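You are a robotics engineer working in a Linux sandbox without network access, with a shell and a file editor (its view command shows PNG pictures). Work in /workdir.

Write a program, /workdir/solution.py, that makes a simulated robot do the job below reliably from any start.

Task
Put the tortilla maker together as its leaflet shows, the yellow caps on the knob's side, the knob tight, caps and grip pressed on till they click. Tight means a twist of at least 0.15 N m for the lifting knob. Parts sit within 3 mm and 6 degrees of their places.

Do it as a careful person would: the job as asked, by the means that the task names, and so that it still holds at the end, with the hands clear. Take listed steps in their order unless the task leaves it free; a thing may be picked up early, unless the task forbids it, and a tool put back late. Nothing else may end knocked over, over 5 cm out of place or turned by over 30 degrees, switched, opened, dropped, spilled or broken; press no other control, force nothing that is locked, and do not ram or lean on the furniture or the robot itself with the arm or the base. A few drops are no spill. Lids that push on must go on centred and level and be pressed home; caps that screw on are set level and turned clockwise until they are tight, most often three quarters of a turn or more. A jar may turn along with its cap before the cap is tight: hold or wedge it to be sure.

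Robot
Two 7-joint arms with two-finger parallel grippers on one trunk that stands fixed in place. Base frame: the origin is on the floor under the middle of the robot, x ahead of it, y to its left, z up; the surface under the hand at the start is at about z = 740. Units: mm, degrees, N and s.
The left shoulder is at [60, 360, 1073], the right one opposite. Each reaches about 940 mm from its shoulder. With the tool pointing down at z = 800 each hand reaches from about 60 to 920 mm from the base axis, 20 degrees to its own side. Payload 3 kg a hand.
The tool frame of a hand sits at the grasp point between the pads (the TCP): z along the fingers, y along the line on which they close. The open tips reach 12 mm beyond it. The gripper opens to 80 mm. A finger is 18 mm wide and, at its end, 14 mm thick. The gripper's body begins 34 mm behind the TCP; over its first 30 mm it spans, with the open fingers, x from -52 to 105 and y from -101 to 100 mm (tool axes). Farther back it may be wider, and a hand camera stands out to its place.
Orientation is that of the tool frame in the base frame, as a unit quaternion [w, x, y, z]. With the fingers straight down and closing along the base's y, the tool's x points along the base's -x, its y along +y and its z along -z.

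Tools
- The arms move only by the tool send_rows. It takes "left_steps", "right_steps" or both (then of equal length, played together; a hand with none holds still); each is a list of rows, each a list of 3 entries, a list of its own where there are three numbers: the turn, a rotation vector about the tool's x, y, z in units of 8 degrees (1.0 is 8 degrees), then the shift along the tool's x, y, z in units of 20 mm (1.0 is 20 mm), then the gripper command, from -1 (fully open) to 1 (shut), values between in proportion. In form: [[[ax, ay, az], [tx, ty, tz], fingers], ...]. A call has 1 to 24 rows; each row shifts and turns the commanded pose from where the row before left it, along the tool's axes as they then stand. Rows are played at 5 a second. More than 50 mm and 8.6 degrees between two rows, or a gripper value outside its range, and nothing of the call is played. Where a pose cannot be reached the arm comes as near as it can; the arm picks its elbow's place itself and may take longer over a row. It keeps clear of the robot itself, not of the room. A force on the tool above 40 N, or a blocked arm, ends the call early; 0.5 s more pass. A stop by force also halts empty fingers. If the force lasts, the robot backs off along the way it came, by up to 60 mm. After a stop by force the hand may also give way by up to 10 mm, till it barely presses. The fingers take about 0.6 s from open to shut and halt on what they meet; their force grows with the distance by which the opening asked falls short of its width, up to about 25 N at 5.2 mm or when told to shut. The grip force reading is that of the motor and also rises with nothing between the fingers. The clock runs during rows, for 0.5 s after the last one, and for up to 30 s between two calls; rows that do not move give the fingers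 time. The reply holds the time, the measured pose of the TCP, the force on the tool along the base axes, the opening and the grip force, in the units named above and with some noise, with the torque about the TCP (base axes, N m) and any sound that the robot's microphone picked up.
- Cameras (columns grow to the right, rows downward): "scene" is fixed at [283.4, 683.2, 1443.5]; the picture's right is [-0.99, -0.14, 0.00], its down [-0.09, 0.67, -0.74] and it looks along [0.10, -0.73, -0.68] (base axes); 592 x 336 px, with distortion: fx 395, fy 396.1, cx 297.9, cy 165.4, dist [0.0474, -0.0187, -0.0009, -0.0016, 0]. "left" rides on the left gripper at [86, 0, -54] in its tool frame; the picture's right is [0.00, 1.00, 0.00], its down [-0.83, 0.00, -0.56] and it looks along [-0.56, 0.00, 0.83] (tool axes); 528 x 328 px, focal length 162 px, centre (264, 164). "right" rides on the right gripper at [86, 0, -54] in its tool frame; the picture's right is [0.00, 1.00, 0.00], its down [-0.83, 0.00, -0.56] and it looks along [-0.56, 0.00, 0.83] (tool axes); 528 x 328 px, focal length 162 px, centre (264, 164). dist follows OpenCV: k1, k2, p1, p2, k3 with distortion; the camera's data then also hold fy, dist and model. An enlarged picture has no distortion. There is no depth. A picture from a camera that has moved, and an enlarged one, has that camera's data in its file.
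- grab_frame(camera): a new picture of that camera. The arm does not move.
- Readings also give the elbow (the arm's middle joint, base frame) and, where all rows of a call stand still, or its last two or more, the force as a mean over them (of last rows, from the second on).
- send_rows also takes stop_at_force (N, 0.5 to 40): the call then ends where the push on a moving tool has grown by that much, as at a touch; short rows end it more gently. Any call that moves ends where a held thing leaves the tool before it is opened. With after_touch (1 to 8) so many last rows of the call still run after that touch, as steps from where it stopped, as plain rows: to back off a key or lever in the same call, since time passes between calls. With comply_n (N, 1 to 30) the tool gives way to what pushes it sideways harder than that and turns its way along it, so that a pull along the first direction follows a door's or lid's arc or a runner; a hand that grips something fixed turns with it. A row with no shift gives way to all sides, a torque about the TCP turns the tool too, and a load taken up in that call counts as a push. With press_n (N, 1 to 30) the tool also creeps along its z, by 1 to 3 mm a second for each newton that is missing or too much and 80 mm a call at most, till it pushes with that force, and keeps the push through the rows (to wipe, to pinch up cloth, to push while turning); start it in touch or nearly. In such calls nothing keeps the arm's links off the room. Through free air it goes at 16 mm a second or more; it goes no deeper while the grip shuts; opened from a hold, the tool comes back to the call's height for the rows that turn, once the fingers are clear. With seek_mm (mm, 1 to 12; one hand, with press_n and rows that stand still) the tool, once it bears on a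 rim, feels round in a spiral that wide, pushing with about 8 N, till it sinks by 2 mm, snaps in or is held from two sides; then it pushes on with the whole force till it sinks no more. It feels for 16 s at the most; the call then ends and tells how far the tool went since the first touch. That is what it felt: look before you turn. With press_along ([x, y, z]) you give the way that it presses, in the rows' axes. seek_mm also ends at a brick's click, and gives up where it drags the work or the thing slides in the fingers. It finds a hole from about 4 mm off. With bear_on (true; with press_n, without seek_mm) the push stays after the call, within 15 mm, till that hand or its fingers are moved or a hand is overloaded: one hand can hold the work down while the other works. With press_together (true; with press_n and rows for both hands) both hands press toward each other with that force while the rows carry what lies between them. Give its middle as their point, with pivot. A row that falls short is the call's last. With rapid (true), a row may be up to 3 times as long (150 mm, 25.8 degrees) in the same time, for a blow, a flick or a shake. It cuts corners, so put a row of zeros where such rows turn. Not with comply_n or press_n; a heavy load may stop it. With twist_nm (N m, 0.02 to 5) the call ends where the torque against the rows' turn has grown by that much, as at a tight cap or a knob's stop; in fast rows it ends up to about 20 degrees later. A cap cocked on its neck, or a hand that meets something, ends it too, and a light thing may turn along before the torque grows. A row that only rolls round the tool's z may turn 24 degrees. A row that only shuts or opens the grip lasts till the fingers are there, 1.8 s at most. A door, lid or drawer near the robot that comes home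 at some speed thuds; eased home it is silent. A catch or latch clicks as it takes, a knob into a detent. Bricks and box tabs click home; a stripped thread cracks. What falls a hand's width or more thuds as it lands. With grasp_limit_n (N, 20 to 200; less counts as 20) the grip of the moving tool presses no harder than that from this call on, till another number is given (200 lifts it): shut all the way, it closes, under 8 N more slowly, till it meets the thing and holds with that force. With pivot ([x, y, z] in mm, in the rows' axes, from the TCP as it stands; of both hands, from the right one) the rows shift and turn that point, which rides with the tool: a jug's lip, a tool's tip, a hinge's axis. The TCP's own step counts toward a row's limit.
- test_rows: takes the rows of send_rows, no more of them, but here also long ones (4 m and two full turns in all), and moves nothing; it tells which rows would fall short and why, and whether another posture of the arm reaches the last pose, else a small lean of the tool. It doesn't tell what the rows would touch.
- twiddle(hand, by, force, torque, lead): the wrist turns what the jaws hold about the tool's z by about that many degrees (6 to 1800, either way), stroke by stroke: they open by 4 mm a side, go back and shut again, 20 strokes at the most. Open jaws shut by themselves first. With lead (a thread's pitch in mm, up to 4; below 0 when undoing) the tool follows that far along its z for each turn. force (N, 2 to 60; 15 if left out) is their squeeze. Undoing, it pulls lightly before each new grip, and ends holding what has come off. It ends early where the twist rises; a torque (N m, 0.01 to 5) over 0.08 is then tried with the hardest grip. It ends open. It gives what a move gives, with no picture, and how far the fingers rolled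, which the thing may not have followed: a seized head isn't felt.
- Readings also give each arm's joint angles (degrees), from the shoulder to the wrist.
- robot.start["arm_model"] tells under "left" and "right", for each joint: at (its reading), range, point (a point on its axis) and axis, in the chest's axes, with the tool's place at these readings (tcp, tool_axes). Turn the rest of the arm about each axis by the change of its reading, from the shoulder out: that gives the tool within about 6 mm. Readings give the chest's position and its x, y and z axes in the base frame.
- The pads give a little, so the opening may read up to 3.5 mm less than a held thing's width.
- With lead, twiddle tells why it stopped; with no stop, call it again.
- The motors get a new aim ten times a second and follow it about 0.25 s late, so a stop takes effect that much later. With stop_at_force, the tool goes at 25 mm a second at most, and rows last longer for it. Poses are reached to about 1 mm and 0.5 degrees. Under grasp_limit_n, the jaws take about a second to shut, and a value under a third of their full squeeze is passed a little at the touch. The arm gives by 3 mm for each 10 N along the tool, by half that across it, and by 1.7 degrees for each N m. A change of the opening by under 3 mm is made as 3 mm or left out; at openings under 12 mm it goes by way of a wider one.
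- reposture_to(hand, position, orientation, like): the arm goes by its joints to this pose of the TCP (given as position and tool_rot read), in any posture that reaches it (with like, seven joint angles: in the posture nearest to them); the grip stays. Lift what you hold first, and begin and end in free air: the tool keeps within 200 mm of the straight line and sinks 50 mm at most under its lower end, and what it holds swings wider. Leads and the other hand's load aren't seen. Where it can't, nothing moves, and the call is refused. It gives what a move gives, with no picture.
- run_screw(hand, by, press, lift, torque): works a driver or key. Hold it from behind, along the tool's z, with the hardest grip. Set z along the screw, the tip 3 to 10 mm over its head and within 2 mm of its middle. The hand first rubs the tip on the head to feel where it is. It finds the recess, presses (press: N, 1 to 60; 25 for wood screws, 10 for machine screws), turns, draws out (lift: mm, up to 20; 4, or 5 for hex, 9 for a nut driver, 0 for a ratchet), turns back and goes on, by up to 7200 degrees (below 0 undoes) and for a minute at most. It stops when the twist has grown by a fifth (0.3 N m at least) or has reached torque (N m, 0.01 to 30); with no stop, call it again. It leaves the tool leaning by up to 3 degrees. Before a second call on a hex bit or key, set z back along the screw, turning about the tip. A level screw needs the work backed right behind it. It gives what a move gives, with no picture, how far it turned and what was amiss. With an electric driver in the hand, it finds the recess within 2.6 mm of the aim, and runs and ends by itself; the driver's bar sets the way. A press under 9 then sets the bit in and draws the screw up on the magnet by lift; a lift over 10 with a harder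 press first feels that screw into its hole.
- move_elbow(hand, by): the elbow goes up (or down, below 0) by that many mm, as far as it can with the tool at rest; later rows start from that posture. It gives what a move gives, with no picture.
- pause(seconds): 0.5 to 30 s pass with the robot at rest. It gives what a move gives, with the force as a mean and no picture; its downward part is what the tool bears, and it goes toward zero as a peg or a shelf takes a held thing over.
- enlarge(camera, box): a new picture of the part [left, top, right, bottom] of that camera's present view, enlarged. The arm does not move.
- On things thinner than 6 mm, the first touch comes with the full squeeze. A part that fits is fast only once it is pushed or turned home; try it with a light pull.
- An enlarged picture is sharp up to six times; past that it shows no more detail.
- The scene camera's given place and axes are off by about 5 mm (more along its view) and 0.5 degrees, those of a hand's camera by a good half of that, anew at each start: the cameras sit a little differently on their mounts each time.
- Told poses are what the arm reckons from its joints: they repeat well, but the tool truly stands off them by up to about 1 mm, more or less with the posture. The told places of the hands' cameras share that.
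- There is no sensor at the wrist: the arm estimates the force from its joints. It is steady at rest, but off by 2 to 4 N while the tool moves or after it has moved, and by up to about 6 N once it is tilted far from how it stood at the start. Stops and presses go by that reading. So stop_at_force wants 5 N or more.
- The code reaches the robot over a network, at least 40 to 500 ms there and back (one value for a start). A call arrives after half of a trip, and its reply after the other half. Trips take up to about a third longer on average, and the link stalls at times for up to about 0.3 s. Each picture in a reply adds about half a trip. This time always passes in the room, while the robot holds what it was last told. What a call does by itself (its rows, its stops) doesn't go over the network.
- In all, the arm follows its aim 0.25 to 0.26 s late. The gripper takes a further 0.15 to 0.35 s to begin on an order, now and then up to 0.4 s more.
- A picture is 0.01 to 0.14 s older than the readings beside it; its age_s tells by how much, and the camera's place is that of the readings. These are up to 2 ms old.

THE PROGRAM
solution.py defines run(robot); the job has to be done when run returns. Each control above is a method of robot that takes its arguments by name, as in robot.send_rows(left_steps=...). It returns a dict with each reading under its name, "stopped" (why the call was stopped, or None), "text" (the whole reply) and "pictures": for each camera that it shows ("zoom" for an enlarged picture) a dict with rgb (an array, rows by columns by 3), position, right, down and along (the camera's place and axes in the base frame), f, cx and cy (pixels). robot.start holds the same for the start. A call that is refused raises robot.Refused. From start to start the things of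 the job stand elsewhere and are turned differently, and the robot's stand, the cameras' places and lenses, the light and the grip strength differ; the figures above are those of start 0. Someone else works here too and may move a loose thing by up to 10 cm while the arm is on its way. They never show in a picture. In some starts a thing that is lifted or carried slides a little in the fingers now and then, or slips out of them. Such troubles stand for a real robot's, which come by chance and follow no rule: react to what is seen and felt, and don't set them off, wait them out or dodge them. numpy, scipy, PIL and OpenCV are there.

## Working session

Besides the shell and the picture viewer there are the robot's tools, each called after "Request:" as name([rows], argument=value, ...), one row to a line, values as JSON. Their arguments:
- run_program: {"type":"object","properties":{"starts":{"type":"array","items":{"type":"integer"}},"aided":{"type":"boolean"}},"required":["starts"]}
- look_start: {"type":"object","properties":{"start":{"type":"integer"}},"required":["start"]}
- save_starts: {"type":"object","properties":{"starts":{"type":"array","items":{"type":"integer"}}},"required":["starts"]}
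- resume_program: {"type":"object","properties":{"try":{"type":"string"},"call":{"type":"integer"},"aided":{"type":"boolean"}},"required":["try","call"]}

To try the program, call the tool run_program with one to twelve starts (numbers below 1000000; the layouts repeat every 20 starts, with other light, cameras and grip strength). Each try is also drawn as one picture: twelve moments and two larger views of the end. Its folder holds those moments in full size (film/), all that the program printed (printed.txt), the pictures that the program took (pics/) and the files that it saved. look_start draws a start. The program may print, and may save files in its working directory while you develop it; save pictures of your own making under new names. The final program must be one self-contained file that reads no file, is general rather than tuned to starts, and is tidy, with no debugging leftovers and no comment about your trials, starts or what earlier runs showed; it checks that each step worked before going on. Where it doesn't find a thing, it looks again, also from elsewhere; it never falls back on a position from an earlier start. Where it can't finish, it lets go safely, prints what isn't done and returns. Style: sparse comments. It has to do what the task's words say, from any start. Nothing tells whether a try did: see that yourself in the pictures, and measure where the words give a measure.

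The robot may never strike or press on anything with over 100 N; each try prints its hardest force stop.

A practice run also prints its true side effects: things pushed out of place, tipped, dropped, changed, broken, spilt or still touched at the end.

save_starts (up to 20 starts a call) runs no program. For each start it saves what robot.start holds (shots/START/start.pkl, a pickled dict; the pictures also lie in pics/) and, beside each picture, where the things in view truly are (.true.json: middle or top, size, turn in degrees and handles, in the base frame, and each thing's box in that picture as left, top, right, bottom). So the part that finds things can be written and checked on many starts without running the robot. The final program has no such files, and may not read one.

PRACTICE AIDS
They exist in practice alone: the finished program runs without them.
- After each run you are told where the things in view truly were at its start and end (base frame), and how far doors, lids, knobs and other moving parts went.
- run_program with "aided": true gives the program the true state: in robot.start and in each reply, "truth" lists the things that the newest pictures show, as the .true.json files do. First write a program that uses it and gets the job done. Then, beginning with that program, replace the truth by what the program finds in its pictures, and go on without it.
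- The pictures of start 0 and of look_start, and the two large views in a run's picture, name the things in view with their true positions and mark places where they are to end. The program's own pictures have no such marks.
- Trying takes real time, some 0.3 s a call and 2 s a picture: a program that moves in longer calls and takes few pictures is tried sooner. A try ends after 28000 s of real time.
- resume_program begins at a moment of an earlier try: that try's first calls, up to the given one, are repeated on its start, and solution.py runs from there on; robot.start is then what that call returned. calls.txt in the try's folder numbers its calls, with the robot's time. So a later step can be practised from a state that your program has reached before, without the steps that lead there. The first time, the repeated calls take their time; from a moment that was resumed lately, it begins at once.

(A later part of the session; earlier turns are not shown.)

```bash
cd /workdir && cat src/g_look.py src/h_plan.py src/i_skill.py
```

```text
# ---------------------------------------------------------------- looking

TILES = [(x, y, x + 0.5, y + 0.5) for x in (0, 0.5) for y in (0, 0.4)]
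FLAT = (3, 3, 0, 0, 0, 3)  # the freedom of a thing that slides on a level surface
STUBBY = ("short post", "tall post", "cap", "knob")
WANTED = [["leaflet"], ["liner"], ["base"], ["plate"], ["lever"], ["holder"], ["rest"],
          ["tall post", "short post"] * 2, ["grip"], ["knob"], ["cap"] * 2, ["pin"] * 2]


def scan(arm, sway):
    """Pictures of this arm's half of the table."""
    views = []
    for far, y in ((False, 370), (False, 110), (True, 110), (True, 370)):
        x = np.clip(table_area(views)[0, 0] + 330, 540, 700) if far else 400
        arm.travel(pinch((x - sway, (y - sway) * SIDE[arm.side], TABLE + 320), 0, 12))
        arm.rest()
        views += [arm.look(box=box) for box in TILES]
        if arm.tint is None and len(views) > len(TILES):
            arm.tint = table_tint(views)
            for view in views:
                view.tint = arm.tint
    arm.park()
    return views


def identify(world, views, area, levels=(0,)):
    """Adds the things that are missing from the world, where the views show them."""
    for group in WANTED:
        while missing := [k for k in dict.fromkeys(group) if len(world.all(k)) < group.count(k)]:
            thing, score = max((search(views, k, world.around(), area, levels) for k in missing), key=lambda r: r[1])
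            log("found", missing, thing and thing.kind, thing and thing.middle, score)  # DEV
            if score < 0.42:
                break
            world.things.append(thing)
            if (level := grounded(thing)) is not None:
                thing.pose = level
            if thing.kind == "leaflet":
                area[1, 0] = world.area[1, 0] = min(area[1, 0], thing.pose[0, 3] + 90)
            if thing.kind == "rest":
                world.things += [Thing(kind, thing.pose @ T) for kind, T in ON_REST if not world.all(kind)]


def survey(world, sway=0):
    for arm in world.arms.values():
        arm.park()
    views = [view for arm in world.arms.values() for view in scan(arm, sway)]
    dump_views(world, views)  # DEV
    world.things = [t for t in world.things if t.kind != "clutter"]
    if world.area is None:
        world.area = table_area(views) + [(8, 8), (0, 0)]
        wall = Shape().block((-400, -300, 0), (1500, -33, 2000), 2000)
        world.things.append(Thing("wall", shift(0, world.area[0, 1], 0), wall))
    elif world.all("base"):
        forget_moved(world, views)
        follow_base(world, views)
    identify(world, views, world.area.copy())
    identify(world, views, world.area.copy(), (6, 22, 44))
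    world.things += clutter(views, world.around(), world.area)
    missing = [kind for group in WANTED[1:] for kind in group if len(world.all(kind)) < group.count(kind)]
    if missing:
        raise Failed(f"the {missing[0]} is nowhere to be seen")


def is_there(views, thing, known):
    """False where the views show other colours in the thing's place."""
    points = thing.points[::3]
    points = points + 0.3 * (points.mean(0) - points) if thing.kind != "pin" else apply(thing.pose, np.outer(span(5, 1) + 9, X))
    screens, seen = screens_for(thing, known), []
    for view in views:
        uv = view.project(points)
        shown = view.inside(uv) & ~hidden(points, view.pose[:3, 3], view.screens, 4) & ~hidden(points, view.pose[:3, 3], screens)
        if shown.any():
            seen += view.mask(COLOUR[thing.kind])[tuple(uv[shown].round().astype(int).T[::-1])].tolist()
    return len(seen) < len(points) / 2 or np.mean(seen) > 0.6


def forget_moved(world, views, centre=None):
    parts = [t for t in world.around() if t.kind in GRASPS and not t.seated]
    gone = [t for t in parts if (centre is None or np.linalg.norm(t.middle - centre) < 260) and not is_there(views, t, world.around())]
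    world.things = [t for t in world.things if t not in gone]
    log("gone", [t.kind for t in gone]) if gone else None  # DEV
    return gone


def joined(things):
    """One shape for things that move together, in the frame of the first."""
    whole = Shape()
    for thing in things:
        whole.join(thing.shape, inv(things[0].pose) @ thing.pose)
    return Thing(things[0].kind, things[0].pose, whole)


def follow_base(world, views):
    """Finds the base again, with all that is fitted to it, wherever it has been shifted."""
    whole = joined(world.assembly)
    views, sigma = sharpest(views, whole, 8), (8, 8, 0, 0, 0, 8)
    T, score = fit(views, whole.shape, whole.pose, sigma, (6, 3, 1.5))
    if score < 0.6:
        moves = moves_about(shift(whole.middle), span(112, 8), span(112, 8), 0, 0, 0, span(44, 4))
        for move in moves[np.argsort(-sweep(views, whole.shape, whole.pose, moves, 4))[:8]]:
            T, score = max((T, score), fit(views, whole.shape, move @ whole.pose, sigma, (8, 5, 3, 1.5)), key=lambda r: r[1])
    log("follow_base", score, distance(T, whole.pose), angle(T, whole.pose))  # DEV
    if score < 0.35:
        raise Failed("the base is nowhere to be seen")
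    world.carry(T @ inv(whole.pose))


def peer(arm, point, also):
    """Brings the camera straight above a point, if it can without the fingers hiding another one."""
    poses = [pinch(point + 130 * Z, yaw, 20) @ shift(-arm.mount[:3, 3]) for yaw in range(0, 360, 30)]
    hiding = lambda T: max(0, -T[:2, 0] @ unit((also - point)[:2]) - 0.5)
    arm.travel(min(poses, key=lambda T: arm.effort(T, arm.opening) + angle(T, arm.aim) / 90 + 6 * hiding(T)))
    arm.rest()


def near(point, reach):
    return point + reach * np.vstack([np.eye(3), -np.eye(3)])


def refit(world, views, thing, sigma, axes=None, start=None, known=None):
    """The thing's pose in close views, and how well they bear it out."""
    screens, reaches = screens_for(thing, known or world.things), (3, 1.5, 0.8, 0.5)
    start = thing.pose if start is None else start
    T, score = fit(views, thing.shape, start, sigma, reaches, screens, axes)
    if score < 0.7:
        wider = fit(views, thing.shape, start, 2 * np.array(sigma), (9, 6, 4) + reaches, screens, axes)
        T, score = max((T, score), wider, key=lambda r: r[1])
    show(world, views, thing, T, score, screens)  # DEV
    return T, score


def see_held(arm, views=None):
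    """Measures how the part sits in the fingers. Its tilt is only taken up where it has clearly changed."""
    world, thing, freedom = arm.world, arm.held, (3, 1, 3, 1, 5, 1)
    views = views or [arm.look(apply(arm.pose @ arm.hold, thing.shape.skin))]
    tool = views[-1].hand.pose
    thing.pose = tool @ arm.hold
    T, score = refit(world, views, thing, freedom, tool)
    if score < 0.7:
        wide = views + [arm.look(np.vstack([near(point, 25) for point in thing.points[::9]]))]
        moves = moves_about(tool, span(14, 2), 0, span(14, 2), 0, span(60, 3), 0)
        best = moves[np.argsort(-sweep(wide, thing.shape, thing.pose, moves, 1))[:3]]
        T, score = max([(T, score)] + [refit(world, wide, thing, freedom, tool, move @ thing.pose) for move in best], key=lambda r: r[1])
    if score < 0.45:
        raise Failed(f"the {thing.kind} does not sit in the fingers as it should")
    if thing.kind in STUBBY and angle(T, thing.pose) < 3:
        T = refit(world, views, thing, (3, 1, 3, 0, 0, 0), tool, shift(T[:3, 3] - thing.pose[:3, 3]) @ thing.pose)[0]
    thing.pose, arm.hold = T, inv(tool) @ T


# ---------------------------------------------------------------- choosing grasps

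# Where each part is pinched: the point, the yaws of the hand with the part's width there, and the pitches.
POST_SIDES = {0: 30, 90: 20, 180: 30, 270: 20}
GRASPS = {
    "liner": ((94.5, 0, 14), {90: 7, 270: 7}, span(30, 15)),
    "short post": ((0, 0, 54), POST_SIDES, span(90, 15)),
    "tall post": ((0, 0, 78), POST_SIDES, span(90, 15)),
    "plate": ((0, 3, 33), {90: 29.6, 270: 29.6}, span(30, 10)),
    "lever": ((0, 5, 12), {90: 30, 270: 30}, span(30, 10)),
    "pin": ((7, 0, 0), {0: 18}, span(20, 10)),
    "cap": ((12.5, 0, 0.6), {180: 16.5}, span(20, 10)),
    "grip": ((32, 0, 0), {0: 26, 180: 26}, span(45, 15)),
    "knob": ((0, 0, 20), dict.fromkeys(range(0, 360, 30), 28), span(45, 15)),
}
SLACK = 8  # how much wider than a part the fingers open around it


@dataclasses.dataclass
class Grasp:
    arm: Arm
    tool: np.ndarray  # in the part's frame
    width: float
    cost: float
    goal: np.ndarray = None


@dataclasses.dataclass
class Task:
    """Where a part is to go, in the frame of the base."""
    kind: str
    seats: list
    entry: np.ndarray  # from the seat to where the part is clear of it
    joint: tuple = None  # the point of the part that the camera should see
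    extra: object = None  # a further cost of a grasp at its goal
    filter: object = None  # whether a grasp will do at its goal


def level_roll(thing):
    """Rolls a round part's frame about its axis so that its z points as far up as it can."""
    if thing.kind in ("pin", "cap", "grip"):
        up = thing.pose[2, :3]
        thing.pose = thing.pose @ turn(X, np.degrees(np.arctan2(-up[1], up[2])))
    if thing.kind == "lever":
        thing.pose = max((thing.pose @ twin for twin in twins("lever")), key=lambda T: T[2, 2])


def all_grasps(world, kind):
    point, widths, pitches = GRASPS[kind]
    return [Grasp(arm, backed(pinch(point, yaw, pitch), way), width, (pitch / 30) ** 2 + (way - 3) / 2.5)
            for arm in world.arms.values() for yaw, width in widths.items() for pitch in pitches for way in (3, 5.5, 8)]


def strain(grasp, pose, ignore=()):
    """The effort of holding a part that is at this pose, and of getting to and from it."""
    T = pose @ grasp.tool
    if T[2, 2] > -0.45 or abs(T[2, 1]) > 0.55:
        return np.inf
    cost = grasp.arm.effort(T, grasp.width + SLACK, ignore)
    if np.isfinite(cost):
        cost += 0.3 * grasp.arm.effort(raised(backed(T, 25), 25), grasp.width + SLACK, ignore)
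    return cost + (lean(T[:3, 2], -Z) / 40) ** 2


def picks(world, thing):
    level_roll(thing)
    options = [dataclasses.replace(g, cost=g.cost + strain(g, thing.pose)) for g in all_grasps(world, thing.kind)]
    return sorted((g for g in options if np.isfinite(g.cost)), key=lambda g: g.cost)


def easiest(world, thing, extra=None):
    """The best grasp on a part that stays where it is; a hand that is near it is preferred."""
    price = lambda g, pose: distance(g.arm.aim, pose) / 100 + (extra(g, pose) if extra else 0)
    grasps = picks(world, thing)
    if grasp := cheapest(grasps, [thing.pose], price):
        return grasp
    raise Failed(f"no way to take hold of the {thing.kind}")


def placing_cost(world, task, thing, grasp, goal):
    T, entry = goal @ grasp.tool, shift(world.base.pose[:3, :3] @ task.entry)
    if lean(T[:3, 2], -Z) > 33 or task.filter and not task.filter(grasp, goal):
        return np.inf
    cost = strain(grasp, goal, [thing])
    if np.isinf(cost) or np.isinf(strain(grasp, entry @ goal, [thing])):
        return np.inf
    if task.joint is not None:
        screens = [s for t in world.assembly for s in t.solids]
        cost += 4 * hidden(apply(goal, [task.joint]), (T @ grasp.arm.mount)[:3, 3], screens)[0]
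    return cost + (task.extra(grasp, goal) if task.extra else 0)


def cheapest(grasps, goals, price):
    best = None
    for grasp, goal in itertools.product(grasps, goals):
        if best and grasp.cost > best.cost:
            break
        cost = grasp.cost + price(grasp, goal)
        if cost < (best.cost if best else np.inf):
            best = dataclasses.replace(grasp, cost=cost, goal=goal)
    return best


def plan_placing(world, task, thing, grasps):
    return cheapest(grasps, [world.base.pose @ seat for seat in task.seats], functools.partial(placing_cost, world, task, thing))


def free_spots(world, thing):
    """Places on the bare table, the roomiest and most central first."""
    (x0, y0), (x1, _) = world.area
    spots = np.array([(x, y, TABLE + 2) for x in np.arange(x0 + 50, x1 - 150, 25) for y in np.arange(y0 + 100, 350, 25)])
    room = clearances(spots, [s for t in world.around([thing]) for s in t.solids]) - np.linalg.norm(thing.shape.hi - thing.shape.lo) / 2
    worth = np.minimum(room, 60) - 0.15 * np.linalg.norm(spots[:, :2] - (480, 0), axis=1)
    chosen = []
    for k in np.argsort(-worth):
        if room[k] > 12 and all(np.linalg.norm(spots[k] - spot) > 90 for spot in chosen):
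            chosen.append(spots[k])
    return [spot - 2 * Z for spot in chosen[:6]]


def plan_stopover(world, task, thing, grasps):
    """A way to set the part down so that it can then be taken to a goal."""
    onward = [p for g in all_grasps(world, thing.kind) if task and g.cost < 4.5 and (p := plan_placing(world, task, thing, [g]))]
    best, lowest = None, np.inf
    for spot in free_spots(world, thing):
        for stance, yaw in itertools.product(range(3 if "post" in thing.kind else 1), range(0, 360, 30)):
            pose = shift(spot) @ turn(Z, yaw) @ probes(thing.kind, stance)[0]
            first = cheapest(grasps[:16], [pose], lambda g, goal: strain(g, goal, [thing]))
            if first and first.cost < lowest:
                cost = first.cost + min([g.cost + strain(g, pose, [thing]) for g in onward] + [40])
                if cost < lowest:
                    best, lowest = first, cost
        if lowest < 25:
            break
    return best


# ---------------------------------------------------------------- handling parts

def inspect(arm, thing):
    """Measures a loose part from close by, and makes sure that it and its neighbours are where they were."""
    world = arm.world
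    arm.rest()
    if forget_moved(world, [arm.look(box=(0, 0, 1, 1))], thing.middle):
        raise Failed("something has been moved")
    views = [arm.look(thing.points)]
    level = grounded(thing)
    start, freedom = (thing.pose, (3, 3, 0.7, 0.5, 0.5, 3)) if level is None else (level, FLAT)
    fits = [refit(world, views, thing, freedom, start=start @ other) for other in [UPRIGHT] + LOOKALIKES.get(thing.kind, [])]
    T, score = max([(fits[0][0], fits[0][1] + 0.02)] + fits[1:], key=lambda r: r[1])
    if score < 0.45:
        world.things.remove(thing)
        raise Failed(f"the {thing.kind} is not where it was")
    same, thing.pose = alike(thing.kind, T, thing.pose, 5, 7), T
    if not same:
        raise Failed(f"the {thing.kind} lies differently")


def close_on(thing, grasp, loose=True):
    arm = grasp.arm
    log("take", thing.kind, arm.side, thing.middle, grasp.cost, rotvec(grasp.tool))  # DEV
    arm.other.park()
    arm.fingers(grasp.width + SLACK)
    arm.travel(raised(backed(thing.pose @ grasp.tool, 25), 25))
    if loose:
        inspect(arm, thing)
    arm.go(backed(thing.pose @ grasp.tool, 25), 60)
    left = advance(arm, 25 * arm.aim[:3, 2], 9, 25)
    if left > 2.5 and advance(arm, left * arm.aim[:3, 2], 9, 8) > 3:
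        raise Failed(f"the fingers meet something beside the {thing.kind}")
    arm.fingers(0)
    log("closed", arm.gap, arm.read("grasp_force"), arm.read("force"))  # DEV
    if not -4 < arm.gap - grasp.width < 2:
        raise Failed(f"the fingers missed the {thing.kind}")


def take(thing, grasp):
    arm = grasp.arm
    close_on(thing, grasp)
    arm.held, arm.hold, arm.entry = thing, inv(arm.aim) @ thing.pose, None
    arm.go(raised(arm.aim, 30), 50)
    arm.rest()
    see_held(arm)


def release(arm, width):
    thing, arm.held = arm.held, None
    if thing:
        thing.pose = arm.pose @ arm.hold
    arm.fingers(width + SLACK)
    arm.go(backed(arm.aim, 25), 60)
    arm.go(raised(arm.aim, 25), 100)


def see_base(world, views):
    """Measures the base with its posts. Once the plate hides most of it, its height is taken as known."""
    base, firm = world.base, [t for t in world.assembly if t.kind in ("base", "short post", "tall post")]
    others = [t for t in world.things if t not in firm]
    covered = any(t.kind == "plate" for t in world.assembly)
    start = shift(*base.pose[:2, 3], np.median(world.heights)) @ turn(Z, heading(base.pose[:3, 0]))
    T, score = refit(world, views, joined(firm), FLAT if covered else (3, 3, 2, 0.3, 0.3, 3), start=start, known=others)
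    if score < 0.45:
        raise Failed("the base is not where it was")
    if not covered:
        world.heights.append(T[2, 3])
    world.carry(T @ inv(base.pose))


def align(arm, seat, gap, focus=None, anchor=None):
    """Brings the held part to the gap before its seat, seeing both in the same pictures.

    anchor is the mating part, a point on it, and where that point belongs on the base."""
    world, thing = arm.world, arm.held
    for _ in range(5):
        arm.rest()
        thing.pose = arm.pose @ arm.hold
        close = [] if focus is None else [near(apply(thing.pose, focus), 26)]
        views = [arm.look(points) for points in [world.base.points, thing.points] + close]
        see_held(arm, views[1:])
        see_base(world, views)
        goal = world.base.pose @ seat @ inv(arm.hold)
        if anchor:
            mate, point, place = anchor
            seen = refit(world, views, mate, (1, 1, 0, 0, 0, 0.3))[0]
            error = apply(inv(world.base.pose) @ seen, point) - place
            goal = shift(world.base.pose[:3, :3] @ (error - error @ unit(gap) * unit(gap))) @ goal
            log("anchor", apply(inv(world.base.pose) @ seen, point) - place)  # DEV
        if arm.room(goal, arm.gap) < -0.5 or arm.chain.solve(goal, passes=1)[0] is None:
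            raise Failed(f"the {thing.kind} has slid too far in the fingers")
        T = shift(world.base.pose[:3, :3] @ gap) @ goal
        settled = distance(T, arm.aim) < 1.3 and angle(T, arm.aim) < 1
        log("align", thing.kind, "daim", T[:3, 3] - arm.aim[:3, 3], angle(T, arm.aim), "hold", arm.hold[:3, 3], "base", world.base.pose[:3, 3], rotvec(world.base.pose))  # DEV
        arm.go(T, 30, stop_at_force=10)
        if settled:
            return
    raise Failed(f"the {thing.kind} does not hold still")


def advance(arm, way, force, speed=15):
    """Moves till the push has grown by the force. Returns how much of the way is left."""
    start = arm.pose
    offset = arm.aim @ inv(start)
    if arm.line(shift(way) @ arm.aim, speed, stop_at_force=force):
        arm.aim = offset @ arm.pose
    left = float((start[:3, 3] + way - arm.pose[:3, 3]) @ unit(way))
    log("advance", way, "moved", arm.pose[:3, 3] - start[:3, 3], "left", left, arm.read("force"), bool(arm.world.state["stopped"]))  # DEV
    return left


def press(arm, direction, force, rows=4, **options):
    start = arm.pose  # DEV
    along = (direction @ arm.pose[:3, :3]).tolist()
    arm.world.play({arm: [arm.aim] * rows}, press_n=force, press_along=along, **options)
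    log("press", options, "moved", arm.pose[:3, 3] - start[:3, 3], arm.read("force"), brief(arm.world.state))  # DEV


def check_seat(arm, thing, seat, limit=3.0, turn_limit=4.0):
    """Looks whether a part that has been let go lies in its seat."""
    world = arm.world
    arm.rest()
    views = [arm.look(world.base.points), arm.look(thing.points)]
    see_base(world, views)
    thing.pose, score = refit(world, views, thing, (2, 2, 2, 2, 2, 2))
    goal = world.base.pose @ seat
    thing.seated = False  # DEV
    log("check", thing.kind, score, apply(inv(world.base.pose), thing.middle) - apply(seat, thing.shape.middle), rotvec(inv(goal) @ thing.pose))  # DEV
    if score < 0.45 or not alike(thing.kind, thing.pose, goal, limit, turn_limit):
        raise Failed(f"the {thing.kind} is not in its place")
    thing.seated = True


def set_down(arm, grasp):
    arm.travel(raised(grasp.goal, 25) @ inv(arm.hold))
    arm.rest()
    see_held(arm)
    arm.go(raised(grasp.goal, 6) @ inv(arm.hold), 40)
    advance(arm, -7.5 * Z, 6, 10)
    release(arm, grasp.width)


def fetch(world, task):
    """Picks up a part and brings it before one of its seats. Returns the grasp and that seat."""
    for _ in range(4):
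        options = [(thing, picks(world, thing)) for thing in world.loose(task.kind)]
        plans = [(thing, plan) for thing, grasps in options if (plan := plan_placing(world, task, thing, grasps))]
        if plans:
            thing, grasp = min(plans, key=lambda p: p[1].cost)
            seat = inv(world.base.pose) @ grasp.goal
            take(thing, grasp)
            grasp.arm.travel(world.base.pose @ shift(task.entry) @ seat @ inv(grasp.arm.hold))
            grasp.arm.entry = grasp.arm.aim
            return grasp, seat
        thing, grasps = max(options, key=lambda o: len(o[1]), default=(None, None))
        grasp = grasps and plan_stopover(world, task, thing, grasps)
        if not grasp:
            break
        take(thing, grasp)
        set_down(grasp.arm, grasp)
    raise Failed(f"no way to bring the {task.kind} to its place")
```

```bash
cd /workdir && cat src/j_steps.py
```

```text
# ---------------------------------------------------------------- the leaflet's steps

ROLLS = [turn(X, a) for a in (0, -12, 12, -24, 24)]
HINGES = {"plate": (103, 57), "lever": (-103, 80)}
LEVELS = {"plate": 24, "lever": 69}
FAR_ENDS = {"plate": (55, -51, 0), "lever": (0, 155, 0)}
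PUSH_FITS = {"cap": (18, 11.5), "grip": (60, 24)}  # length, and how far it goes over its mate
STUD = shift(55, -51, 44)
RIMS = sorted(face - end for face in (-36, -15, 16) for end in (36.3, 49)) + [-4.3]
SPIRAL = np.array([0.3 * np.sqrt(k) * np.array([0, np.sin(2.4 * k), np.cos(2.4 * k)]) for k in range(18)])


def fit_liner(world):
    grasp, seat = fetch(world, Task("liner", [shift(0, 0, 20)], 25 * Z))
    arm, thing = grasp.arm, grasp.arm.held
    align(arm, seat, 12 * Z)
    advance(arm, -12.5 * Z, 6, 10)
    release(arm, grasp.width)
    check_seat(arm, thing, seat, 2, 1.2)


def fit_post(world, kind, y):
    holes = [shift(x, y, 8) for x in (-26, 26)]
    holes = [hole for hole in holes if all(distance(world.base.pose @ hole, t.pose) > 5 for t in world.assembly)]
    grasp, seat = fetch(world, Task(kind, [hole @ twin for hole in holes for twin in twins(kind)], 36 * Z, (0, 0, 18)))
    arm, thing = grasp.arm, grasp.arm.held
    align(arm, seat, 20 * Z, (0, 0, 0))
    if advance(arm, -23 * Z, 7, 10) > 5:
        press(arm, -Z, 15, seek_mm=2)
    release(arm, grasp.width)
    check_seat(arm, thing, seat, 3.5)
    thing.pose = world.base.pose @ seat


def draw_base_near(world):
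    """Draws the base toward the robot by a post, where its far end is out of easy reach."""
    way = min(world.base.pose[0, 3] - 630, world.base.points[:, 0].min() - world.area[0, 0])
    while way > 15 and min(t.clearance(world.base.points - (way + 5) * X) for t in world.around(world.assembly)) < 3:
        way -= 5
    if way <= 15:
        return
    post = min((t for t in world.assembly if "post" in t.kind), key=lambda t: t.pose[0, 3])
    grasp = cheapest(picks(world, post), [shift(-way * X) @ post.pose], lambda g, goal: strain(g, goal, world.assembly))
    close_on(post, grasp)
    left = advance(grasp.arm, -way * X, 22, 25)
    world.carry(shift((left - way) * X))
    release(grasp.arm, grasp.width)
    grasp.arm.rest()
    see_base(world, [grasp.arm.look(world.base.points)])


def nudge(arm, move):
    """A very small level move, repeated till the readings show it."""
    goal = move @ arm.pose
    for _ in range(5):
        way, twist = (goal - arm.pose)[:3, 3] * (1, 1, 0), rotvec(goal @ inv(arm.pose))[2]
        way[np.abs(way) < 0.3] = 0
        if not way.any() and abs(twist) < 0.2:
            break
        arm.go(shift(arm.aim[:3, 3] + 0.7 * way) @ turn(Z, 0.8 * twist) @ shift(-arm.aim[:3, 3]) @ arm.aim, 15, stop_at_force=10)


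def true_up(world, kind):
    """Sets the plate or the lever straight, with its hole in line with those of the posts."""
    thing, (y, z), seat = world.all(kind)[0], HINGES[kind], shift(LEVELS[kind] * Z)
    grasp = easiest(world, thing)
    arm, marks = grasp.arm, np.array([(0, y, 0), FAR_ENDS[kind]])
    arm.other.park()
    for rounds_left in range(4, -1, -1):
        end = apply(world.base.pose, (0, y + 15 * np.sign(y), z + 15))
        peer(arm, end, world.base.middle)
        views = [arm.look(world.base.points), arm.look(near(end, 42))]
        see_base(world, views)
        start = world.base.pose @ seat @ shift((inv(world.base.pose) @ thing.pose)[:3, 3] * (1, 1, 0))
        thing.pose, score = refit(world, views, thing, FLAT, start=start)
        at_hinge, at_end = apply(inv(world.base.pose @ seat) @ thing.pose, marks) - marks
        log("true_up", thing.kind, score, at_hinge, at_end)  # DEV
        if abs(at_hinge[1]) < 0.5 and np.linalg.norm(at_end) < 1.2 or not rounds_left:
            break
        close_on(thing, grasp, loose=False)
        nudge(arm, world.base.pose @ seat @ inv(thing.pose))
        release(arm, grasp.width)
        thing.pose = world.base.pose @ seat
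    if score < 0.4 or np.linalg.norm([at_hinge, at_end], axis=1).max() > 2.8:
        raise Failed(f"the {kind} does not lie straight")


def fit_hinged(world, kind, hole, clear):
    grasp, seat = fetch(world, Task(kind, [shift(LEVELS[kind] * Z)], (clear + 8) * Z))
    arm, thing = grasp.arm, grasp.arm.held
    align(arm, seat, clear * Z, hole)
    advance(arm, (6 - clear) * Z, 8, 25)
    advance(arm, -7.5 * Z, 8, 10)
    release(arm, grasp.width)
    check_seat(arm, thing, seat, 6, 2)


def thread_pin(arm, pin, seat):
    """Feeds the pin past each rim that its tip or its shoulder can catch on, trying a little aside where it does."""
    world = arm.world
    offset = (inv(world.base.pose) @ arm.aim @ arm.hold)[:3, 3] - seat[:3, 3]
    out, centre = offset[0], offset * (0, 1, 1)

    def feed(out, aside):
        arm.line(world.base.pose @ shift(out * X + aside) @ seat @ inv(arm.hold), 10, stop_at_force=6)
        f, st, b = arm.read("force"), bool(world.state["stopped"]), world.base.pose  # DEV
        pin.pose = arm.pose @ arm.hold
        see_base(world, [arm.look(world.base.points)])
        rel = inv(world.base.pose @ shift(seat[:3, 3])) @ pin.pose  # DEV
        log("feed", out, aside[1:], "head", rel[:3, 3], "F", f @ b[:3, :3], st, "base", apply(inv(b) @ world.base.pose, seat[:3, 3]) - seat[:3, 3], angle(b, world.base.pose))  # DEV
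        return (inv(world.base.pose) @ pin.pose)[0, 3] - seat[0, 3]

    for rim in RIMS:
        for k, aside in enumerate(centre + SPIRAL):
            if k:
                feed(out - 2.5, aside)
            if out < rim + 5:
                out = feed(rim + 5, aside)
            if out > rim + 2:
                centre = 0.7 * aside
                break
        else:
            raise Failed("the pin does not go through")


def nearest(world, point):
    """The fitted part that is closest to a point of the base."""
    return min((t for t in world.assembly if t.seated), key=lambda t: np.linalg.norm(t.middle - apply(world.base.pose, point)))


def post_anchor(world, side, y, z):
    post, hole = nearest(world, (26 * side, y, 45)), np.array([36 * side, y, z])
    return post, apply(inv(post.pose) @ world.base.pose, hole), hole


def fit_pin(world, hinge):
    y, z = HINGES[hinge]
    seat = shift(-54, y, z)
    if pin := started(world, "pin", seat, -X, 72):
        grasp = easiest(world, pin)
        close_on(pin, grasp, loose=False)
        grasp.arm.hold = inv(grasp.arm.aim) @ pin.pose
    else:
        true_up(world, hinge)
        grasp, seat = fetch(world, Task("pin", [seat @ roll for roll in ROLLS], -100 * X))
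        pin = grasp.arm.held
        align(grasp.arm, seat, -93 * X, (103, 0, 0), post_anchor(world, -1, y, z))
    thread_pin(grasp.arm, pin, seat)
    release(grasp.arm, grasp.width)
    check_seat(grasp.arm, pin, seat)


def best_stroke(arm, goal):
    """The yaw at which the hand best begins its clockwise strokes on the knob, and how long they can be."""
    knobs, yaws = arm.world.all("knob"), range(360, 0, -10)
    poses = [goal @ backed(pinch(GRASPS["knob"][0], yaw), 4) for yaw in yaws]
    rolls = [arm.chain.solve(T, passes=1)[0][6] if arm.effort(T, 28 + SLACK, knobs) < 12 else np.nan for T in poses]
    joined = np.abs(np.diff(rolls * 2)) < 25
    way, _, yaw = max((10 * int(np.cumprod(joined[k:k + 13]).sum()) - 20, -abs(np.nan_to_num(rolls[k]) + 55), yaws[k] - 10) for k in range(36))
    return yaw, way


def tighten(arm, turns):
    """Screws the knob down in strokes till the fingers feel a lasting twist against them."""
    world, top = arm.world, arm.aim
    way = best_stroke(arm, world.base.pose @ STUD)[1]
    idle, felt = [arm.read("wrist_torque")[2]], [0.0]

    def roll(degrees, step, **options):
        path = between(arm.aim, backed(arm.aim, -degrees / 200) @ turn(Z, degrees), int(np.ceil(abs(degrees) / step)))
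        world.play({arm: path}, **options)
        return arm.read("wrist_torque")[2] - np.mean(idle)

    for turned in np.arange(0, turns + 3, way / 360):
        if turned < turns - 1.5:
            roll(way, 22 if turned else 8, twist_nm=0.35)
        while turned >= turns - 1.5 and angle(arm.aim, top) < way - 20:
            felt.append(roll(15, 8))
            if felt[-1] > 0.2 or np.mean(felt[-2:]) > 0.13:
                twist = np.mean([roll(1.5, 1) for _ in range(8)])
                log("twist", turned, turns, np.array(felt[-3:]), twist, np.mean(idle))  # DEV
                if twist > 0.18:
                    return
        arm.fingers(28 + SLACK)
        roll(-angle(arm.aim, top), 22)
        top = backed(top, -way / 360 * (turned < turns))
        arm.go(top)
        idle.append(arm.read("wrist_torque")[2])
        arm.fingers(0)
        if not 24 < arm.gap < 30:
            break
    raise Failed("the knob does not get tight")


def started(world, kind, seat, direction, reach):
    """The loose part, if any, that is on its way into the seat already."""
    for thing in world.loose(kind):
        offset = (inv(world.base.pose) @ thing.pose)[:3, 3] - seat[:3, 3]
        out = offset @ direction
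        if -4 < out < reach and alike(kind, thing.pose, world.base.pose @ shift(out * direction) @ seat, 5, 15):
            return thing
    return None


def fit_knob(world):
    goal = world.base.pose @ STUD
    strokes = {arm: best_stroke(arm, goal) for arm in world.arms.values()}
    log("strokes", list(strokes.values()))  # DEV

    def begins_stroke(grasp, pose):
        yaw, way = strokes[grasp.arm]
        return way > 40 and angle(pose @ grasp.tool, goal @ pinch((0, 0, 0), yaw)) < 5

    if knob := started(world, "knob", STUD, Z, 9):
        arm = max(strokes, key=lambda a: strokes[a][1])
        close_on(knob, Grasp(arm, inv(knob.pose) @ shift(knob.pose[:3, 3] - goal[:3, 3]) @ goal @ pinch((0, 0, 24), strokes[arm][0]), 28, 0))
    else:
        grasp, seat = fetch(world, Task("knob", [STUD @ turn(Z, a) for a in range(0, 360, 10)], 30 * Z, filter=begins_stroke))
        arm, knob = grasp.arm, grasp.arm.held
        align(arm, seat, 16 * Z, (0, 0, -5), (world.all("plate")[0], (55, -51, 31), (55, -51, 55)))
        if advance(arm, -13 * Z, 6, 8) > 5.5:
            raise Failed("the knob does not go over the stud")
        knob.pose, arm.held = arm.pose @ arm.hold, None
    tighten(arm, knob.pose[2, 3] - (world.base.pose @ STUD)[2, 3])
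    knob.pose = world.base.pose @ STUD
    release(arm, 28)
    check_seat(arm, knob, STUD)


def best_prop(arm, point, direction, beside, tilts=(0, 15, 30, 42)):
    """The cost of pushing on a point with the side of the shut fingers, and the pose for it."""
    options = []
    for sense, tilt, roll in itertools.product((1, -1), tilts, span(30, 15)):
        T = shift(point) @ turn(direction, roll) @ pinch((0, 0, 0), heading(sense * direction), -sense * tilt)
        T = T @ shift(9 * sense, 0, -10 if tilt else -4)
        cost = arm.effort(shift(-5 * direction) @ T, 0, beside=beside) + ((tilt - 15) / 15) ** 2 + (roll / 20) ** 2
        if np.isfinite(cost):
            cost += arm.effort(raised(shift(-12 * direction) @ T, 40), 0, beside=beside)
        options.append((cost, T))
    return min(options, key=lambda o: o[0])


def prop(arm, point, direction, **options):
    """Sets the shut fingers against a point."""
    cost, T = best_prop(arm, point, direction, arm.other.read("joint angles"), **options)
    if np.isinf(cost):
        raise Failed(f"no way for the {arm.side} hand to push")
    arm.fingers(0)
    arm.travel(shift(-12 * direction) @ T)
    advance(arm, 13 * direction, 6, 10)


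def squeeze(arm, direction):
    """Presses both hands toward each other, harder and harder, till what lies between them snaps."""
    world, helper = arm.world, arm.other
    apart = distance(arm.pose, helper.pose)
    for _ in range(16):
        pushes = np.array([-arm.read("force"), helper.read("force")]) @ direction
        log("squeeze", pushes, apart - distance(arm.pose, helper.pose), arm.read("force"))  # DEV
        if "snap" in world.heard or pushes.min() > 29 or pushes.max() > 34 or distance(arm.pose, helper.pose) < apart - 12:
            break
        if SKIP and arm.gap > 5 and pushes.min() > 6: break  # DEV
        uneven = np.clip(0.15 * (pushes[1] - pushes[0]), -1.5, 1.5)
        world.play({hand: between(hand.aim, shift((step + uneven) * direction) @ hand.aim, 2) for hand, step in ((arm, 1.8), (helper, -1.8))})
    world.play({hand: between(hand.aim, hand.pose, 5) for hand in (arm, helper)})


def withdraw(arm, direction):
    arm.go(shift(-8 * direction) @ arm.aim, 30)
    arm.go(raised(shift(-12 * direction) @ arm.aim, 45), 80)


def push_fit(world, kind, seat, anchor, mate, back):
    """Slides a cap or the grip onto its mate and presses it home, while the other hand backs the mate."""
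    length, depth = PUSH_FITS[kind]
    out = seat[:3, 0]
    inward = -world.base.pose[:3, :3] @ out
    if any(t.seated and distance(t.pose, world.base.pose @ seat) < 8 for t in world.all(kind)):
        return

    def backing(grasp, goal):
        q = grasp.arm.chain.solve(goal @ grasp.tool)[0]
        return best_prop(grasp.arm.other, apply(mate.pose, back), -inward, q)[0]

    world.heard = ""
    if thing := started(world, kind, seat, out, depth - 3):
        grasp = easiest(world, thing, backing)
        arm = grasp.arm
        close_on(thing, grasp, loose=False)
        arm.hold = inv(arm.aim) @ thing.pose
        prop(arm.other, apply(mate.pose, back), -inward)
    else:
        grasp, seat = fetch(world, Task(kind, [seat @ roll for roll in ROLLS], (depth + 20) * out, extra=backing))
        arm, thing = grasp.arm, grasp.arm.held
        prop(arm.other, apply(mate.pose, back), -inward)
        align(arm, seat, (depth + 12) * out, (-8, 0, 0), anchor)
        slide_on(arm, inward, depth)
    thing.pose, arm.held = arm.pose @ arm.hold, None
    squeeze(arm, inward)
    thing.pose, thing.seated = world.base.pose @ seat, "snap" in world.heard
    release(arm, grasp.width)
    if not thing.seated:
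        prop(arm, apply(thing.pose, (length + 2) * X), inward, tilts=[0])
        squeeze(arm, inward)
        thing.seated = "snap" in world.heard
        withdraw(arm, inward)
    withdraw(arm.other, -inward)
    arm.other.park()
    if not thing.seated:
        raise Failed(f"the {kind} did not click")
    arm.rest()
    see_base(world, [arm.look(world.base.points)])


def slide_on(arm, inward, depth):
    """From 12 mm before the mate's end, slides the held part over it, trying a little aside where it catches."""
    start, axes, backed_at = shift(9 * inward) @ arm.aim, (arm.aim @ arm.hold)[:3, :3], arm.other.pose
    for aside in 1.8 * SPIRAL:
        arm.go(shift(axes @ aside) @ start, 15)
        left = advance(arm, (depth + 0.5) * inward, 7, 8) + (arm.other.pose - backed_at)[:3, 3] @ inward
        if left < depth / 2 - 2:
            return
    raise Failed(f"the {arm.held.kind} does not go on")


def fit_cap(world, hinge):
    y, z = HINGES[hinge]
    push_fit(world, "cap", shift(37.5, y, z), post_anchor(world, 1, y, z), nearest(world, (-3, y, z)), (0, 0, 0))


def fit_grip(world):
    lever = world.all("lever")[0]
    push_fit(world, "grip", shift(0, 125, 80) @ turn(Z, 90), (lever, (0, 149, 11), (0, 149, 80)), lever, (0, -118, 11))


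def get_ready(world):
    for arm in world.arms.values():
        arm.park()
        arm.calibrate()
    survey(world)


TRIES = 6
SWAYS = (0, 30, -25)
STEPS = [
    ("finding the parts", get_ready),
    ("the liner", fit_liner),
    ("the first short post", fit_post, "short post", 103), ("the second short post", fit_post, "short post", 103),
    ("the first tall post", fit_post, "tall post", -103), ("the second tall post", fit_post, "tall post", -103),
    ("drawing the base into reach", draw_base_near),
    ("the plate", fit_hinged, "plate", (0, 100, 30), 80), ("the plate's pin", fit_pin, "plate"),
    ("the knob", fit_knob), ("straightening the plate", true_up, "plate"),
    ("the lever", fit_hinged, "lever", (0, -103, 5), 35), ("the lever's pin", fit_pin, "lever"),
    ("the first cap", fit_cap, "plate"), ("the second cap", fit_cap, "lever"),
    ("the grip", fit_grip), ("straightening the lever", true_up, "lever"),
]


def put_away(arm):
    """Draws a held part back from the work and lays it on the table."""
    world, thing = arm.world, arm.held
    if arm.entry is not None and arm.line(arm.entry, 15, stop_at_force=7):
        return release(arm, arm.gap)
    grasp = plan_stopover(world, None, thing, [Grasp(arm, inv(arm.hold), arm.gap, 0)])
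    try:
        if grasp:
            return set_down(arm, grasp)
    except Failed:
        if not arm.held:
            raise
    size = np.linalg.norm(thing.shape.hi - thing.shape.lo)
    for spot in free_spots(world, thing)[:1]:
        arm.travel(shift(spot + (size + 20) * Z - arm.aim[:3, 3]) @ arm.aim)
    advance(arm, (TABLE + 14 - arm.aim[2, 3]) * Z, 6, 15)
    return release(arm, arm.gap)


def clear_hands(world):
    """Frees both hands and takes them away from the work."""
    for arm in sorted(world.arms.values(), key=lambda a: a.held is not None):
        arm.line(arm.pose, 30)
        if not arm.held and arm.room(arm.pose, arm.gap) < 14:
            release(arm, arm.gap if arm.opening == 0 and arm.gap > 3 else arm.opening - SLACK)
    for arm in sorted(world.arms.values(), key=lambda a: a.held is not None):
        if arm.held:
            put_away(arm)
        arm.park()


def persist(world, step, *arguments):
    """Tries a step several times, clearing the hands and looking over the table anew in between."""
    for attempt in range(TRIES):
        try:
            if attempt:
                clear_hands(world)
                survey(world, SWAYS[attempt % len(SWAYS)])
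            return step(world, *arguments)
        except (Failed, world.robot.Refused) as error:
            trouble = error
            failed(world, error, attempt)  # DEV
    raise Failed(str(trouble))


def run(robot):
    robot = dev_robot(robot)  # DEV
    world, todo = World(robot), list(STEPS)
    todo = dev_restore(world)  # DEV
    try:
        while todo:
            checkpoint(world, len(STEPS) - len(todo))  # DEV
            persist(world, *todo[0][1:])
            todo.pop(0)
    except Failed as error:
        print(f"Stopped, because {error}. Not done: {', '.join(step[0] for step in todo)}.")
    for _ in range(3):
        try:
            return clear_hands(world)
        except (Failed, robot.Refused) as error:
            print(f"The hands are not clear yet: {error}.")
```

```bash
cd /workdir && cat dev/devtools.py dev/x_a.py dev/off.py dev/lg.sh dev/rw.sh dev/ed.py; ls runs | tail -12
```

```text
import pickle, os, time, traceback, re
np.set_printoptions(precision=2,suppress=True,linewidth=250)
class Spy:
    def __init__(self, robot):
        global SPY; SPY=self
        self._r=robot; self.start=robot.start; self.Refused=robot.Refused; self.truths=[robot.start.get('truth')]; self.n=0; self.last=robot.start; self.t0=time.time(); self.clock=0
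    def __getattr__(self,name):
        f=getattr(self._r,name)
        def g(**k):
            self.n+=1
            try: r=f(**k)
            except self.Refused as e:
                log('REFUSED',name,str(e)[:200]); raise
            self.last=r; self.clock=r.get('clock',self.clock)
            if r.get('pictures'): self.truths.append(r.get('truth'))
            elif brief(r): log('  >',name,brief(r))
            with open('raw.txt','a') as o: o.write(f"#{self.n} {name} { {a:b for a,b in k.items() if 'steps' not in a} }\n{r['text']}\n")
            return r
        return g
def brief(r):
    return ' | '.join(l for l in r['text'].split('\n') if l and not re.match(r'(left_|right_|chest|clock|.* joints allow|stops so far)',l))[:300].replace('the commanded pose','')[:130]
def log(*a):
    with open('log.txt','a') as o: o.write(f'[{SPY.n} {SPY.clock:.0f}s r{time.time()-SPY.t0:.0f}] '+' '.join(f'{x:.2f}' if isinstance(x,float) else str(x) for x in a)+'\n')
def draw(v,items,screens=(),k=1):
    im=cv2.resize(v.rgb[:,:,::-1],None,fx=k,fy=k).copy()
    for shape,T in items:
        t=v.trace(shape,T,0.9,screens)
        if not t: continue
        uv=(v.project(apply(T,t['points']))+0.5)*k-0.5
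        ok=(np.abs(t['offset'])<np.maximum(0.6/t['size'],1))&(t['sure']>0.3)
        for p,o in zip(uv,ok): cv2.circle(im,tuple(int(round(a*16)) for a in p),16,(0,255,0) if o else (255,0,255),-1,cv2.LINE_AA,4)
    return im[::-1,::-1].copy()
def pack(views):
    return [dict(png=cv2.imencode('.png',v.rgb)[1],f=v.f,c=v.centre+.5,pose=v.pose,tool=v.hand.pose,gap=round(2*abs(v.hand.shape.pieces[0][:,1]).min()),tint=v.tint) for v in views]
def pack_things(things):
    return [(t.kind,t.pose,t.seated,None if t.shape is SHAPES.get(t.kind) else t.shape.__dict__) for t in things]
def unpack_things(items):
    out=[]
    for k,p,s,d in items:
        sh=None
        if d: sh=Shape(); sh.__dict__.update(d)
        t=Thing(k,frame(p[:3,3],p[:3,:3].T),sh); t.seated=s; out.append(t)
    return out
def dump_views(world,views):
    pickle.dump(dict(views=pack(views),things=pack_things(world.things),area=world.area),open(f'views_{SPY.n}.pkl','wb'))
NSHOW=[0]
def show(world,views,thing,T,score,screens):
    NSHOW[0]+=1
    ims=[draw(v,[(thing.shape,T)],screens) for v in views[-3:]]
    im=np.hstack(ims); cv2.putText(im,f'{SPY.n} {thing.kind} {score:.2f}',(3,320),0,.5,(255,255,0),1)
    name=f'fit_{SPY.n:04d}_{NSHOW[0]:03d}_{thing.kind[:5]}'
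    cv2.imwrite(name+'.jpg',im)
    if score<0.65: log('   weak fit',name,score)
def checkpoint(world,name):
    log('CHECKPOINT',name)
    pickle.dump(dict(things=pack_things(world.things),area=world.area,n=SPY.n,heights=world.heights,arms={h:dict(mount=a.mount,told_mount=a.told_mount,tint=a.tint,opening=a.opening,aim=a.aim) for h,a in world.arms.items()},
        state={k:v for k,v in world.state.items() if k not in ('pictures','truth')},held={h:(world.things.index(a.held),a.hold,a.entry) for h,a in world.arms.items() if a.held in world.things},
        start={k:v for k,v in SPY.start.items()}),open(f'cp_{name}.pkl','wb'))
def find_cp(robot):
    """the newest checkpoint whose stored readings match this start"""
    import glob
    if robot.start.get('clock',0)<1: return None
    key=np.r_[robot.start['left_position'],robot.start['right_position']]
    best=None
    for run,k in WANT:
        f=f'/workdir/runs/{run}/cp_{k}.pkl'
        d=pickle.load(open(f,'rb'))
        e=np.abs(np.r_[d['arms']['left']['aim'][:3,3],d['arms']['right']['aim'][:3,3]]-key).max()
        if best is None or e<best[0]: best=(e,run,k)
    return best[1:]
class Halt(Exception): pass
SKIP=False
def failed(world,e,attempt):
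    log('FAILED',repr(e)[:150],'\n  '+traceback.format_exc().replace('\n','\n  ')); print(SPY.n,str(e)[:60])
    checkpoint(world,f'f{SPY.n}')
    if STOP and not any(k in str(e) for k in ('moved','slipped','differently')): raise Halt()
def dev_robot(robot):
    global CP
    robot=Spy(robot); r=find_cp(robot); CP=None
    if r:
        d=pickle.load(open(f'/workdir/runs/{r[0]}/cp_{r[1]}.pkl','rb')); CP=(r,d)
        robot.start={**d['start'],**{k:v for k,v in robot.start.items() if k not in ('pictures','arm_model')}}; robot.n=d['n']
    return robot
def dev_restore(w):
    if not CP: return list(STEPS)
    r,d=CP; w.things=unpack_things(d['things']); w.area=d['area']; w.heights=d.get('heights',[739.2])
    for h,a in w.arms.items(): a.__dict__.update(d['arms'][h]); a.aim=frame(a.aim[:3,3],a.aim[:3,:3].T)
    return list(STEPS[r[1]:])
STOP=True
WANT=eval(open('/workdir/dev/want.txt').read())
_run=run
def run(robot):
    try: _run(robot)
    except Halt: pass
    except Exception as e:
        log(traceback.format_exc()); print('CRASH',repr(e)[:100])
import glob
for f in sorted(glob.glob('/workdir/src/*.py'))+['/workdir/dev/devtools.py']: exec(compile(open(f).read(),f,'exec'))
class Fake:
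    start={}; Refused=Exception; n=0; clock=0; t0=time.time()
SPY=Fake()
def log(*a): print(*a)
def show(*a): pass
def load(run,k): return restore(Fake(),f'/workdir/runs/{run}/cp_{k}.pkl')
def load(run,k):
    global CP
    d=pickle.load(open(f'/workdir/runs/{run}/cp_{k}.pkl','rb')); CP=((run,k),d); r=Fake(); r.start=d['start']
    w=World(r); dev_restore(w); return w
_load=load
def load(run,k):
    w=_load(run,k) if not isinstance(k,str) else None
    if w is None:
        global CP
        d=pickle.load(open(f'/workdir/runs/{run}/cp_{k}.pkl','rb')); CP=((run,0),d); r=Fake(); r.start=d['start']; w=World(r); dev_restore(w)
    d=CP[1]; w.state.update(d.get('state',{}))
    for h,(i,hold,e) in d.get('held',{}).items(): a=w.arms[h]; a.held,a.hold,a.entry=w.things[i],hold,e
    return w
def why(arm,q0,q1):
    w=arm.world; worst={}
    for q in np.linspace(q0,q1,30):
        T=arm.chain.forward(q)[0]
        for t in w.around():
            for n,c in (('hand',t.clearance(apply(T,hand_shape(round(arm.gap)).skin))),('links',t.clearance(*arm.links(q))),('held',t.clearance(apply(T@arm.hold,arm.held.shape.skin)) if arm.held else 99)):
                if c<14: worst[n,t.kind]=round(min(c,worst.get((n,t.kind),99)))
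        c=arm.apart(q,arm.other.read('joint angles'))
        if c<14: worst['arm']=round(min(c,worst.get('arm',99)))
    return worst
#!/bin/bash
# lg.sh run [n] : tail of log without tracebacks
grep -v -E "\] found|^  |^$|weak fit" /workdir/runs/$1/log.txt | cut -c1-${3:-200} | tail -${2:-30}
#!/bin/bash
# rw.sh run from to side
awk -v a=$2 -v b=$3 '/^#[0-9]+ /{n=substr($1,2)+0; p=(n>=a&&n<=b)} p' /workdir/runs/$1/raw.txt | grep -v enlarge | grep -E "^#|^($4)_(pos|joint|force|finger)|stopp|sound|click" | sed 's/_joint angles//; s/_position//; s/left_//; s/right_//' | cut -c1-70| tr '\n' ' ' | sed 's/#/\n#/g'; echo
import glob,re
def sub(old,new,count=1):
    hits=[p for p in glob.glob('/workdir/src/*.py')+['/workdir/dev/devtools.py'] if old in open(p).read()]
    assert len(hits)==1,(hits,old)
    s=open(hits[0]).read(); assert count==0 or s.count(old)==count,(s.count(old),old)
    open(hits[0],'w').write(s.replace(old,new))
def redef(name,new):
    """replace def name (top-level or method, by indentation of new)"""
    ind=re.match(r' *',new.lstrip('\n')).group() if new.strip() else ('    ' if name.startswith('.') else '')
    name=name.lstrip('.')
    pat=re.compile(r'^'+ind+r'def '+name+r'\(.*\n(?:(?:'+ind+r' .*)?\n)*',re.M)
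    hits=[p for p in glob.glob('/workdir/src/*.py') if pat.search(open(p).read())]
    assert len(hits)==1,(hits,name)
    s=open(hits[0]).read(); assert len(pat.findall(s))==1,name
    open(hits[0],'w').write(pat.sub(lambda m:(new.strip('\n')+m.group()[len(m.group().rstrip('\n')):]) if new.strip() else '',s))
028_start13
029_start13
030_start13
031_start13
032_start0
032_start12
032_start18
032_start3
032_start4
032_start5
032_start8
032_start9
```

```bash
cd /workdir && for s in 0 5 8; do echo == $s; dev/lg.sh 032_start$s 22 230; done; ls runs/032_start5
```

```text
== 0
[0 0s r0] CHECKPOINT 0
[64 37s r123] CHECKPOINT 1
[64 37s r123] take liner right [ 484.56 -306.86  750.5 ] 2.65 [127.28 127.28  -0.  ]
[69 66s r137] FAILED Failed('the liner lies differently') 
[69 66s r137] CHECKPOINT f69
[122 103s r177] follow_base 0.87 0.22 0.03
[122 103s r178] FAILED Failed('no way to bring the liner to its place') 
[122 103s r178] CHECKPOINT f122
== 5
[0 0s r0] CHECKPOINT 0
[64 43s r105] CHECKPOINT 1
[64 43s r106] take liner right [ 754.69 -257.57  750.5 ] 3.21 [127.28 127.28  -0.  ]
[71 70s r121] advance [ -0.  -0. -25.] moved [  0.4   0.2 -25.3] left -0.30 [1.1 0.6 0. ] False
[72 72s r122] closed 6.50 43.0 [1.1 0.5 0.1]
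[80 79s r134] align liner daim [  2.     1.03 -12.97] 0.61 hold [  2.13 -94.14  20.54] base [727.36 -53.34 740.12] [ 0.16  0.39 89.84]
[84 82s r137] align liner daim [ 0.29 -0.28  1.81] 0.84 hold [  2.02 -93.84  20.75] base [726.55 -53.02 741.12] [ 0.61  0.45 89.23]
[88 84s r140] align liner daim [ 0.06 -0.79 -0.65] 0.37 hold [  2.3  -93.02  20.25] base [726.5  -53.06 741.12] [ 0.56  0.5  89.28]
[90 87s r143]   > send_rows stopped in row 7 (right hand): the force on the tool changed by as much as was asked;  now lies on the row's line, as far along as
[90 87s r143] advance [ -0.   -0.  -12.5] moved [ 0.2  0.3 -9.7] left 2.80 [ 0.8 -0.3  0. ] True
[96 92s r147] check liner 0.84 [-0.05  0.04  2.33] [ 0.01 -1.01  0.02]
[96 92s r147] FAILED Failed('the liner is not in its place') 
[96 92s r147] CHECKPOINT f96
== 8
[0 0s r0] CHECKPOINT 0
[64 50s r112] CHECKPOINT 1
[64 50s r112] take liner right [ 811.89 -342.05  750.5 ] 2.67 [-127.28  127.28    0.  ]
[71 76s r126] advance [ -0.  -0. -25.] moved [ -0.1   0.3 -25.2] left -0.20 [-0.3 -1.  -0.5] False
[72 77s r127] closed 6.80 23.8 [-0.9 -1.  -0.1]
[80 85s r136] align liner daim [  1.15   0.03 -13.49] 0.18 hold [ 0.56 94.37 20.65] base [746.37 -76.32 738.86] [ -0.13   0.08 -89.44]
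[84 88s r140] align liner daim [-0.12  0.25  0.09] 0.13 hold [ 0.57 94.33 20.65] base [746.18 -76.03 739.14] [ -0.09   0.14 -89.43]
[86 92s r143]   > send_rows stopped in row 7 (right hand): the force on the tool changed by as much as was asked;  now lies on the row's line, as far along as
[86 92s r143] advance [ -0.   -0.  -12.5] moved [ 0.4  0.4 -7.9] left 4.60 [-0.4 -1.8  1. ] True
[92 96s r147] check liner 0.96 [0.01 1.05 2.87] [ 1.78 -0.72 -0.  ]
[92 96s r147] FAILED Failed('the liner is not in its place') 
[92 96s r147] CHECKPOINT f92
calls.txt
cp_0.pkl
cp_1.pkl
cp_f96.pkl
film
film.png
fit_0069_001_liner.jpg
fit_0069_002_liner.jpg
fit_0069_003_liner.jpg
fit_0069_004_liner.jpg
fit_0075_005_liner.jpg
fit_0080_006_liner.jpg
fit_0080_007_base.jpg
fit_0084_008_liner.jpg
fit_0084_009_base.jpg
fit_0088_010_liner.jpg
fit_0088_011_base.jpg
fit_0096_012_base.jpg
fit_0096_013_liner.jpg
log.txt
pics
printed.txt
raw.txt
solution.py
views_64.pkl
```

```bash
cd /workdir && cat dev/mont.py; python3 dev/mont.py out 2 0 runs/032_start5/fit_0088_010_liner.jpg runs/032_start5/fit_0088_011_base.jpg runs/032_start8/fit_0084*.jpg runs/032_start8/fit_0092*; ls runs/032_start8
```

```text
import sys,cv2,numpy as np,glob
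# usage: mont.py out cols flip files...
out,cols,flip=sys.argv[1],int(sys.argv[2]),int(sys.argv[3])
ims=[]
for f in sys.argv[4:]:
    im=cv2.imread(f)
    if flip and 'scene' not in f and 'film' not in f: im=im[::-1,::-1].copy()
    cv2.putText(im,f.split('/')[-1][:-4],(3,14),0,0.45,(0,255,255),1)
    ims.append(im)
h=max(i.shape[0] for i in ims);w=max(i.shape[1] for i in ims)
ims=[cv2.copyMakeBorder(i,0,h-i.shape[0],0,w-i.shape[1],0) for i in ims]
while len(ims)%cols: ims.append(np.zeros_like(ims[0]))
cv2.imwrite('/workdir/view/'+out+'.png',np.vstack([np.hstack(ims[i:i+cols]) for i in range(0,len(ims),cols)]))
calls.txt
cp_0.pkl
cp_1.pkl
cp_f92.pkl
film
film.png
fit_0069_001_liner.jpg
fit_0069_002_liner.jpg
fit_0069_003_liner.jpg
fit_0069_004_liner.jpg
fit_0075_005_liner.jpg
fit_0080_006_liner.jpg
fit_0080_007_base.jpg
fit_0084_008_liner.jpg
fit_0084_009_base.jpg
fit_0092_010_base.jpg
fit_0092_011_liner.jpg
log.txt
pics
printed.txt
raw.txt
solution.py
views_64.pkl
```

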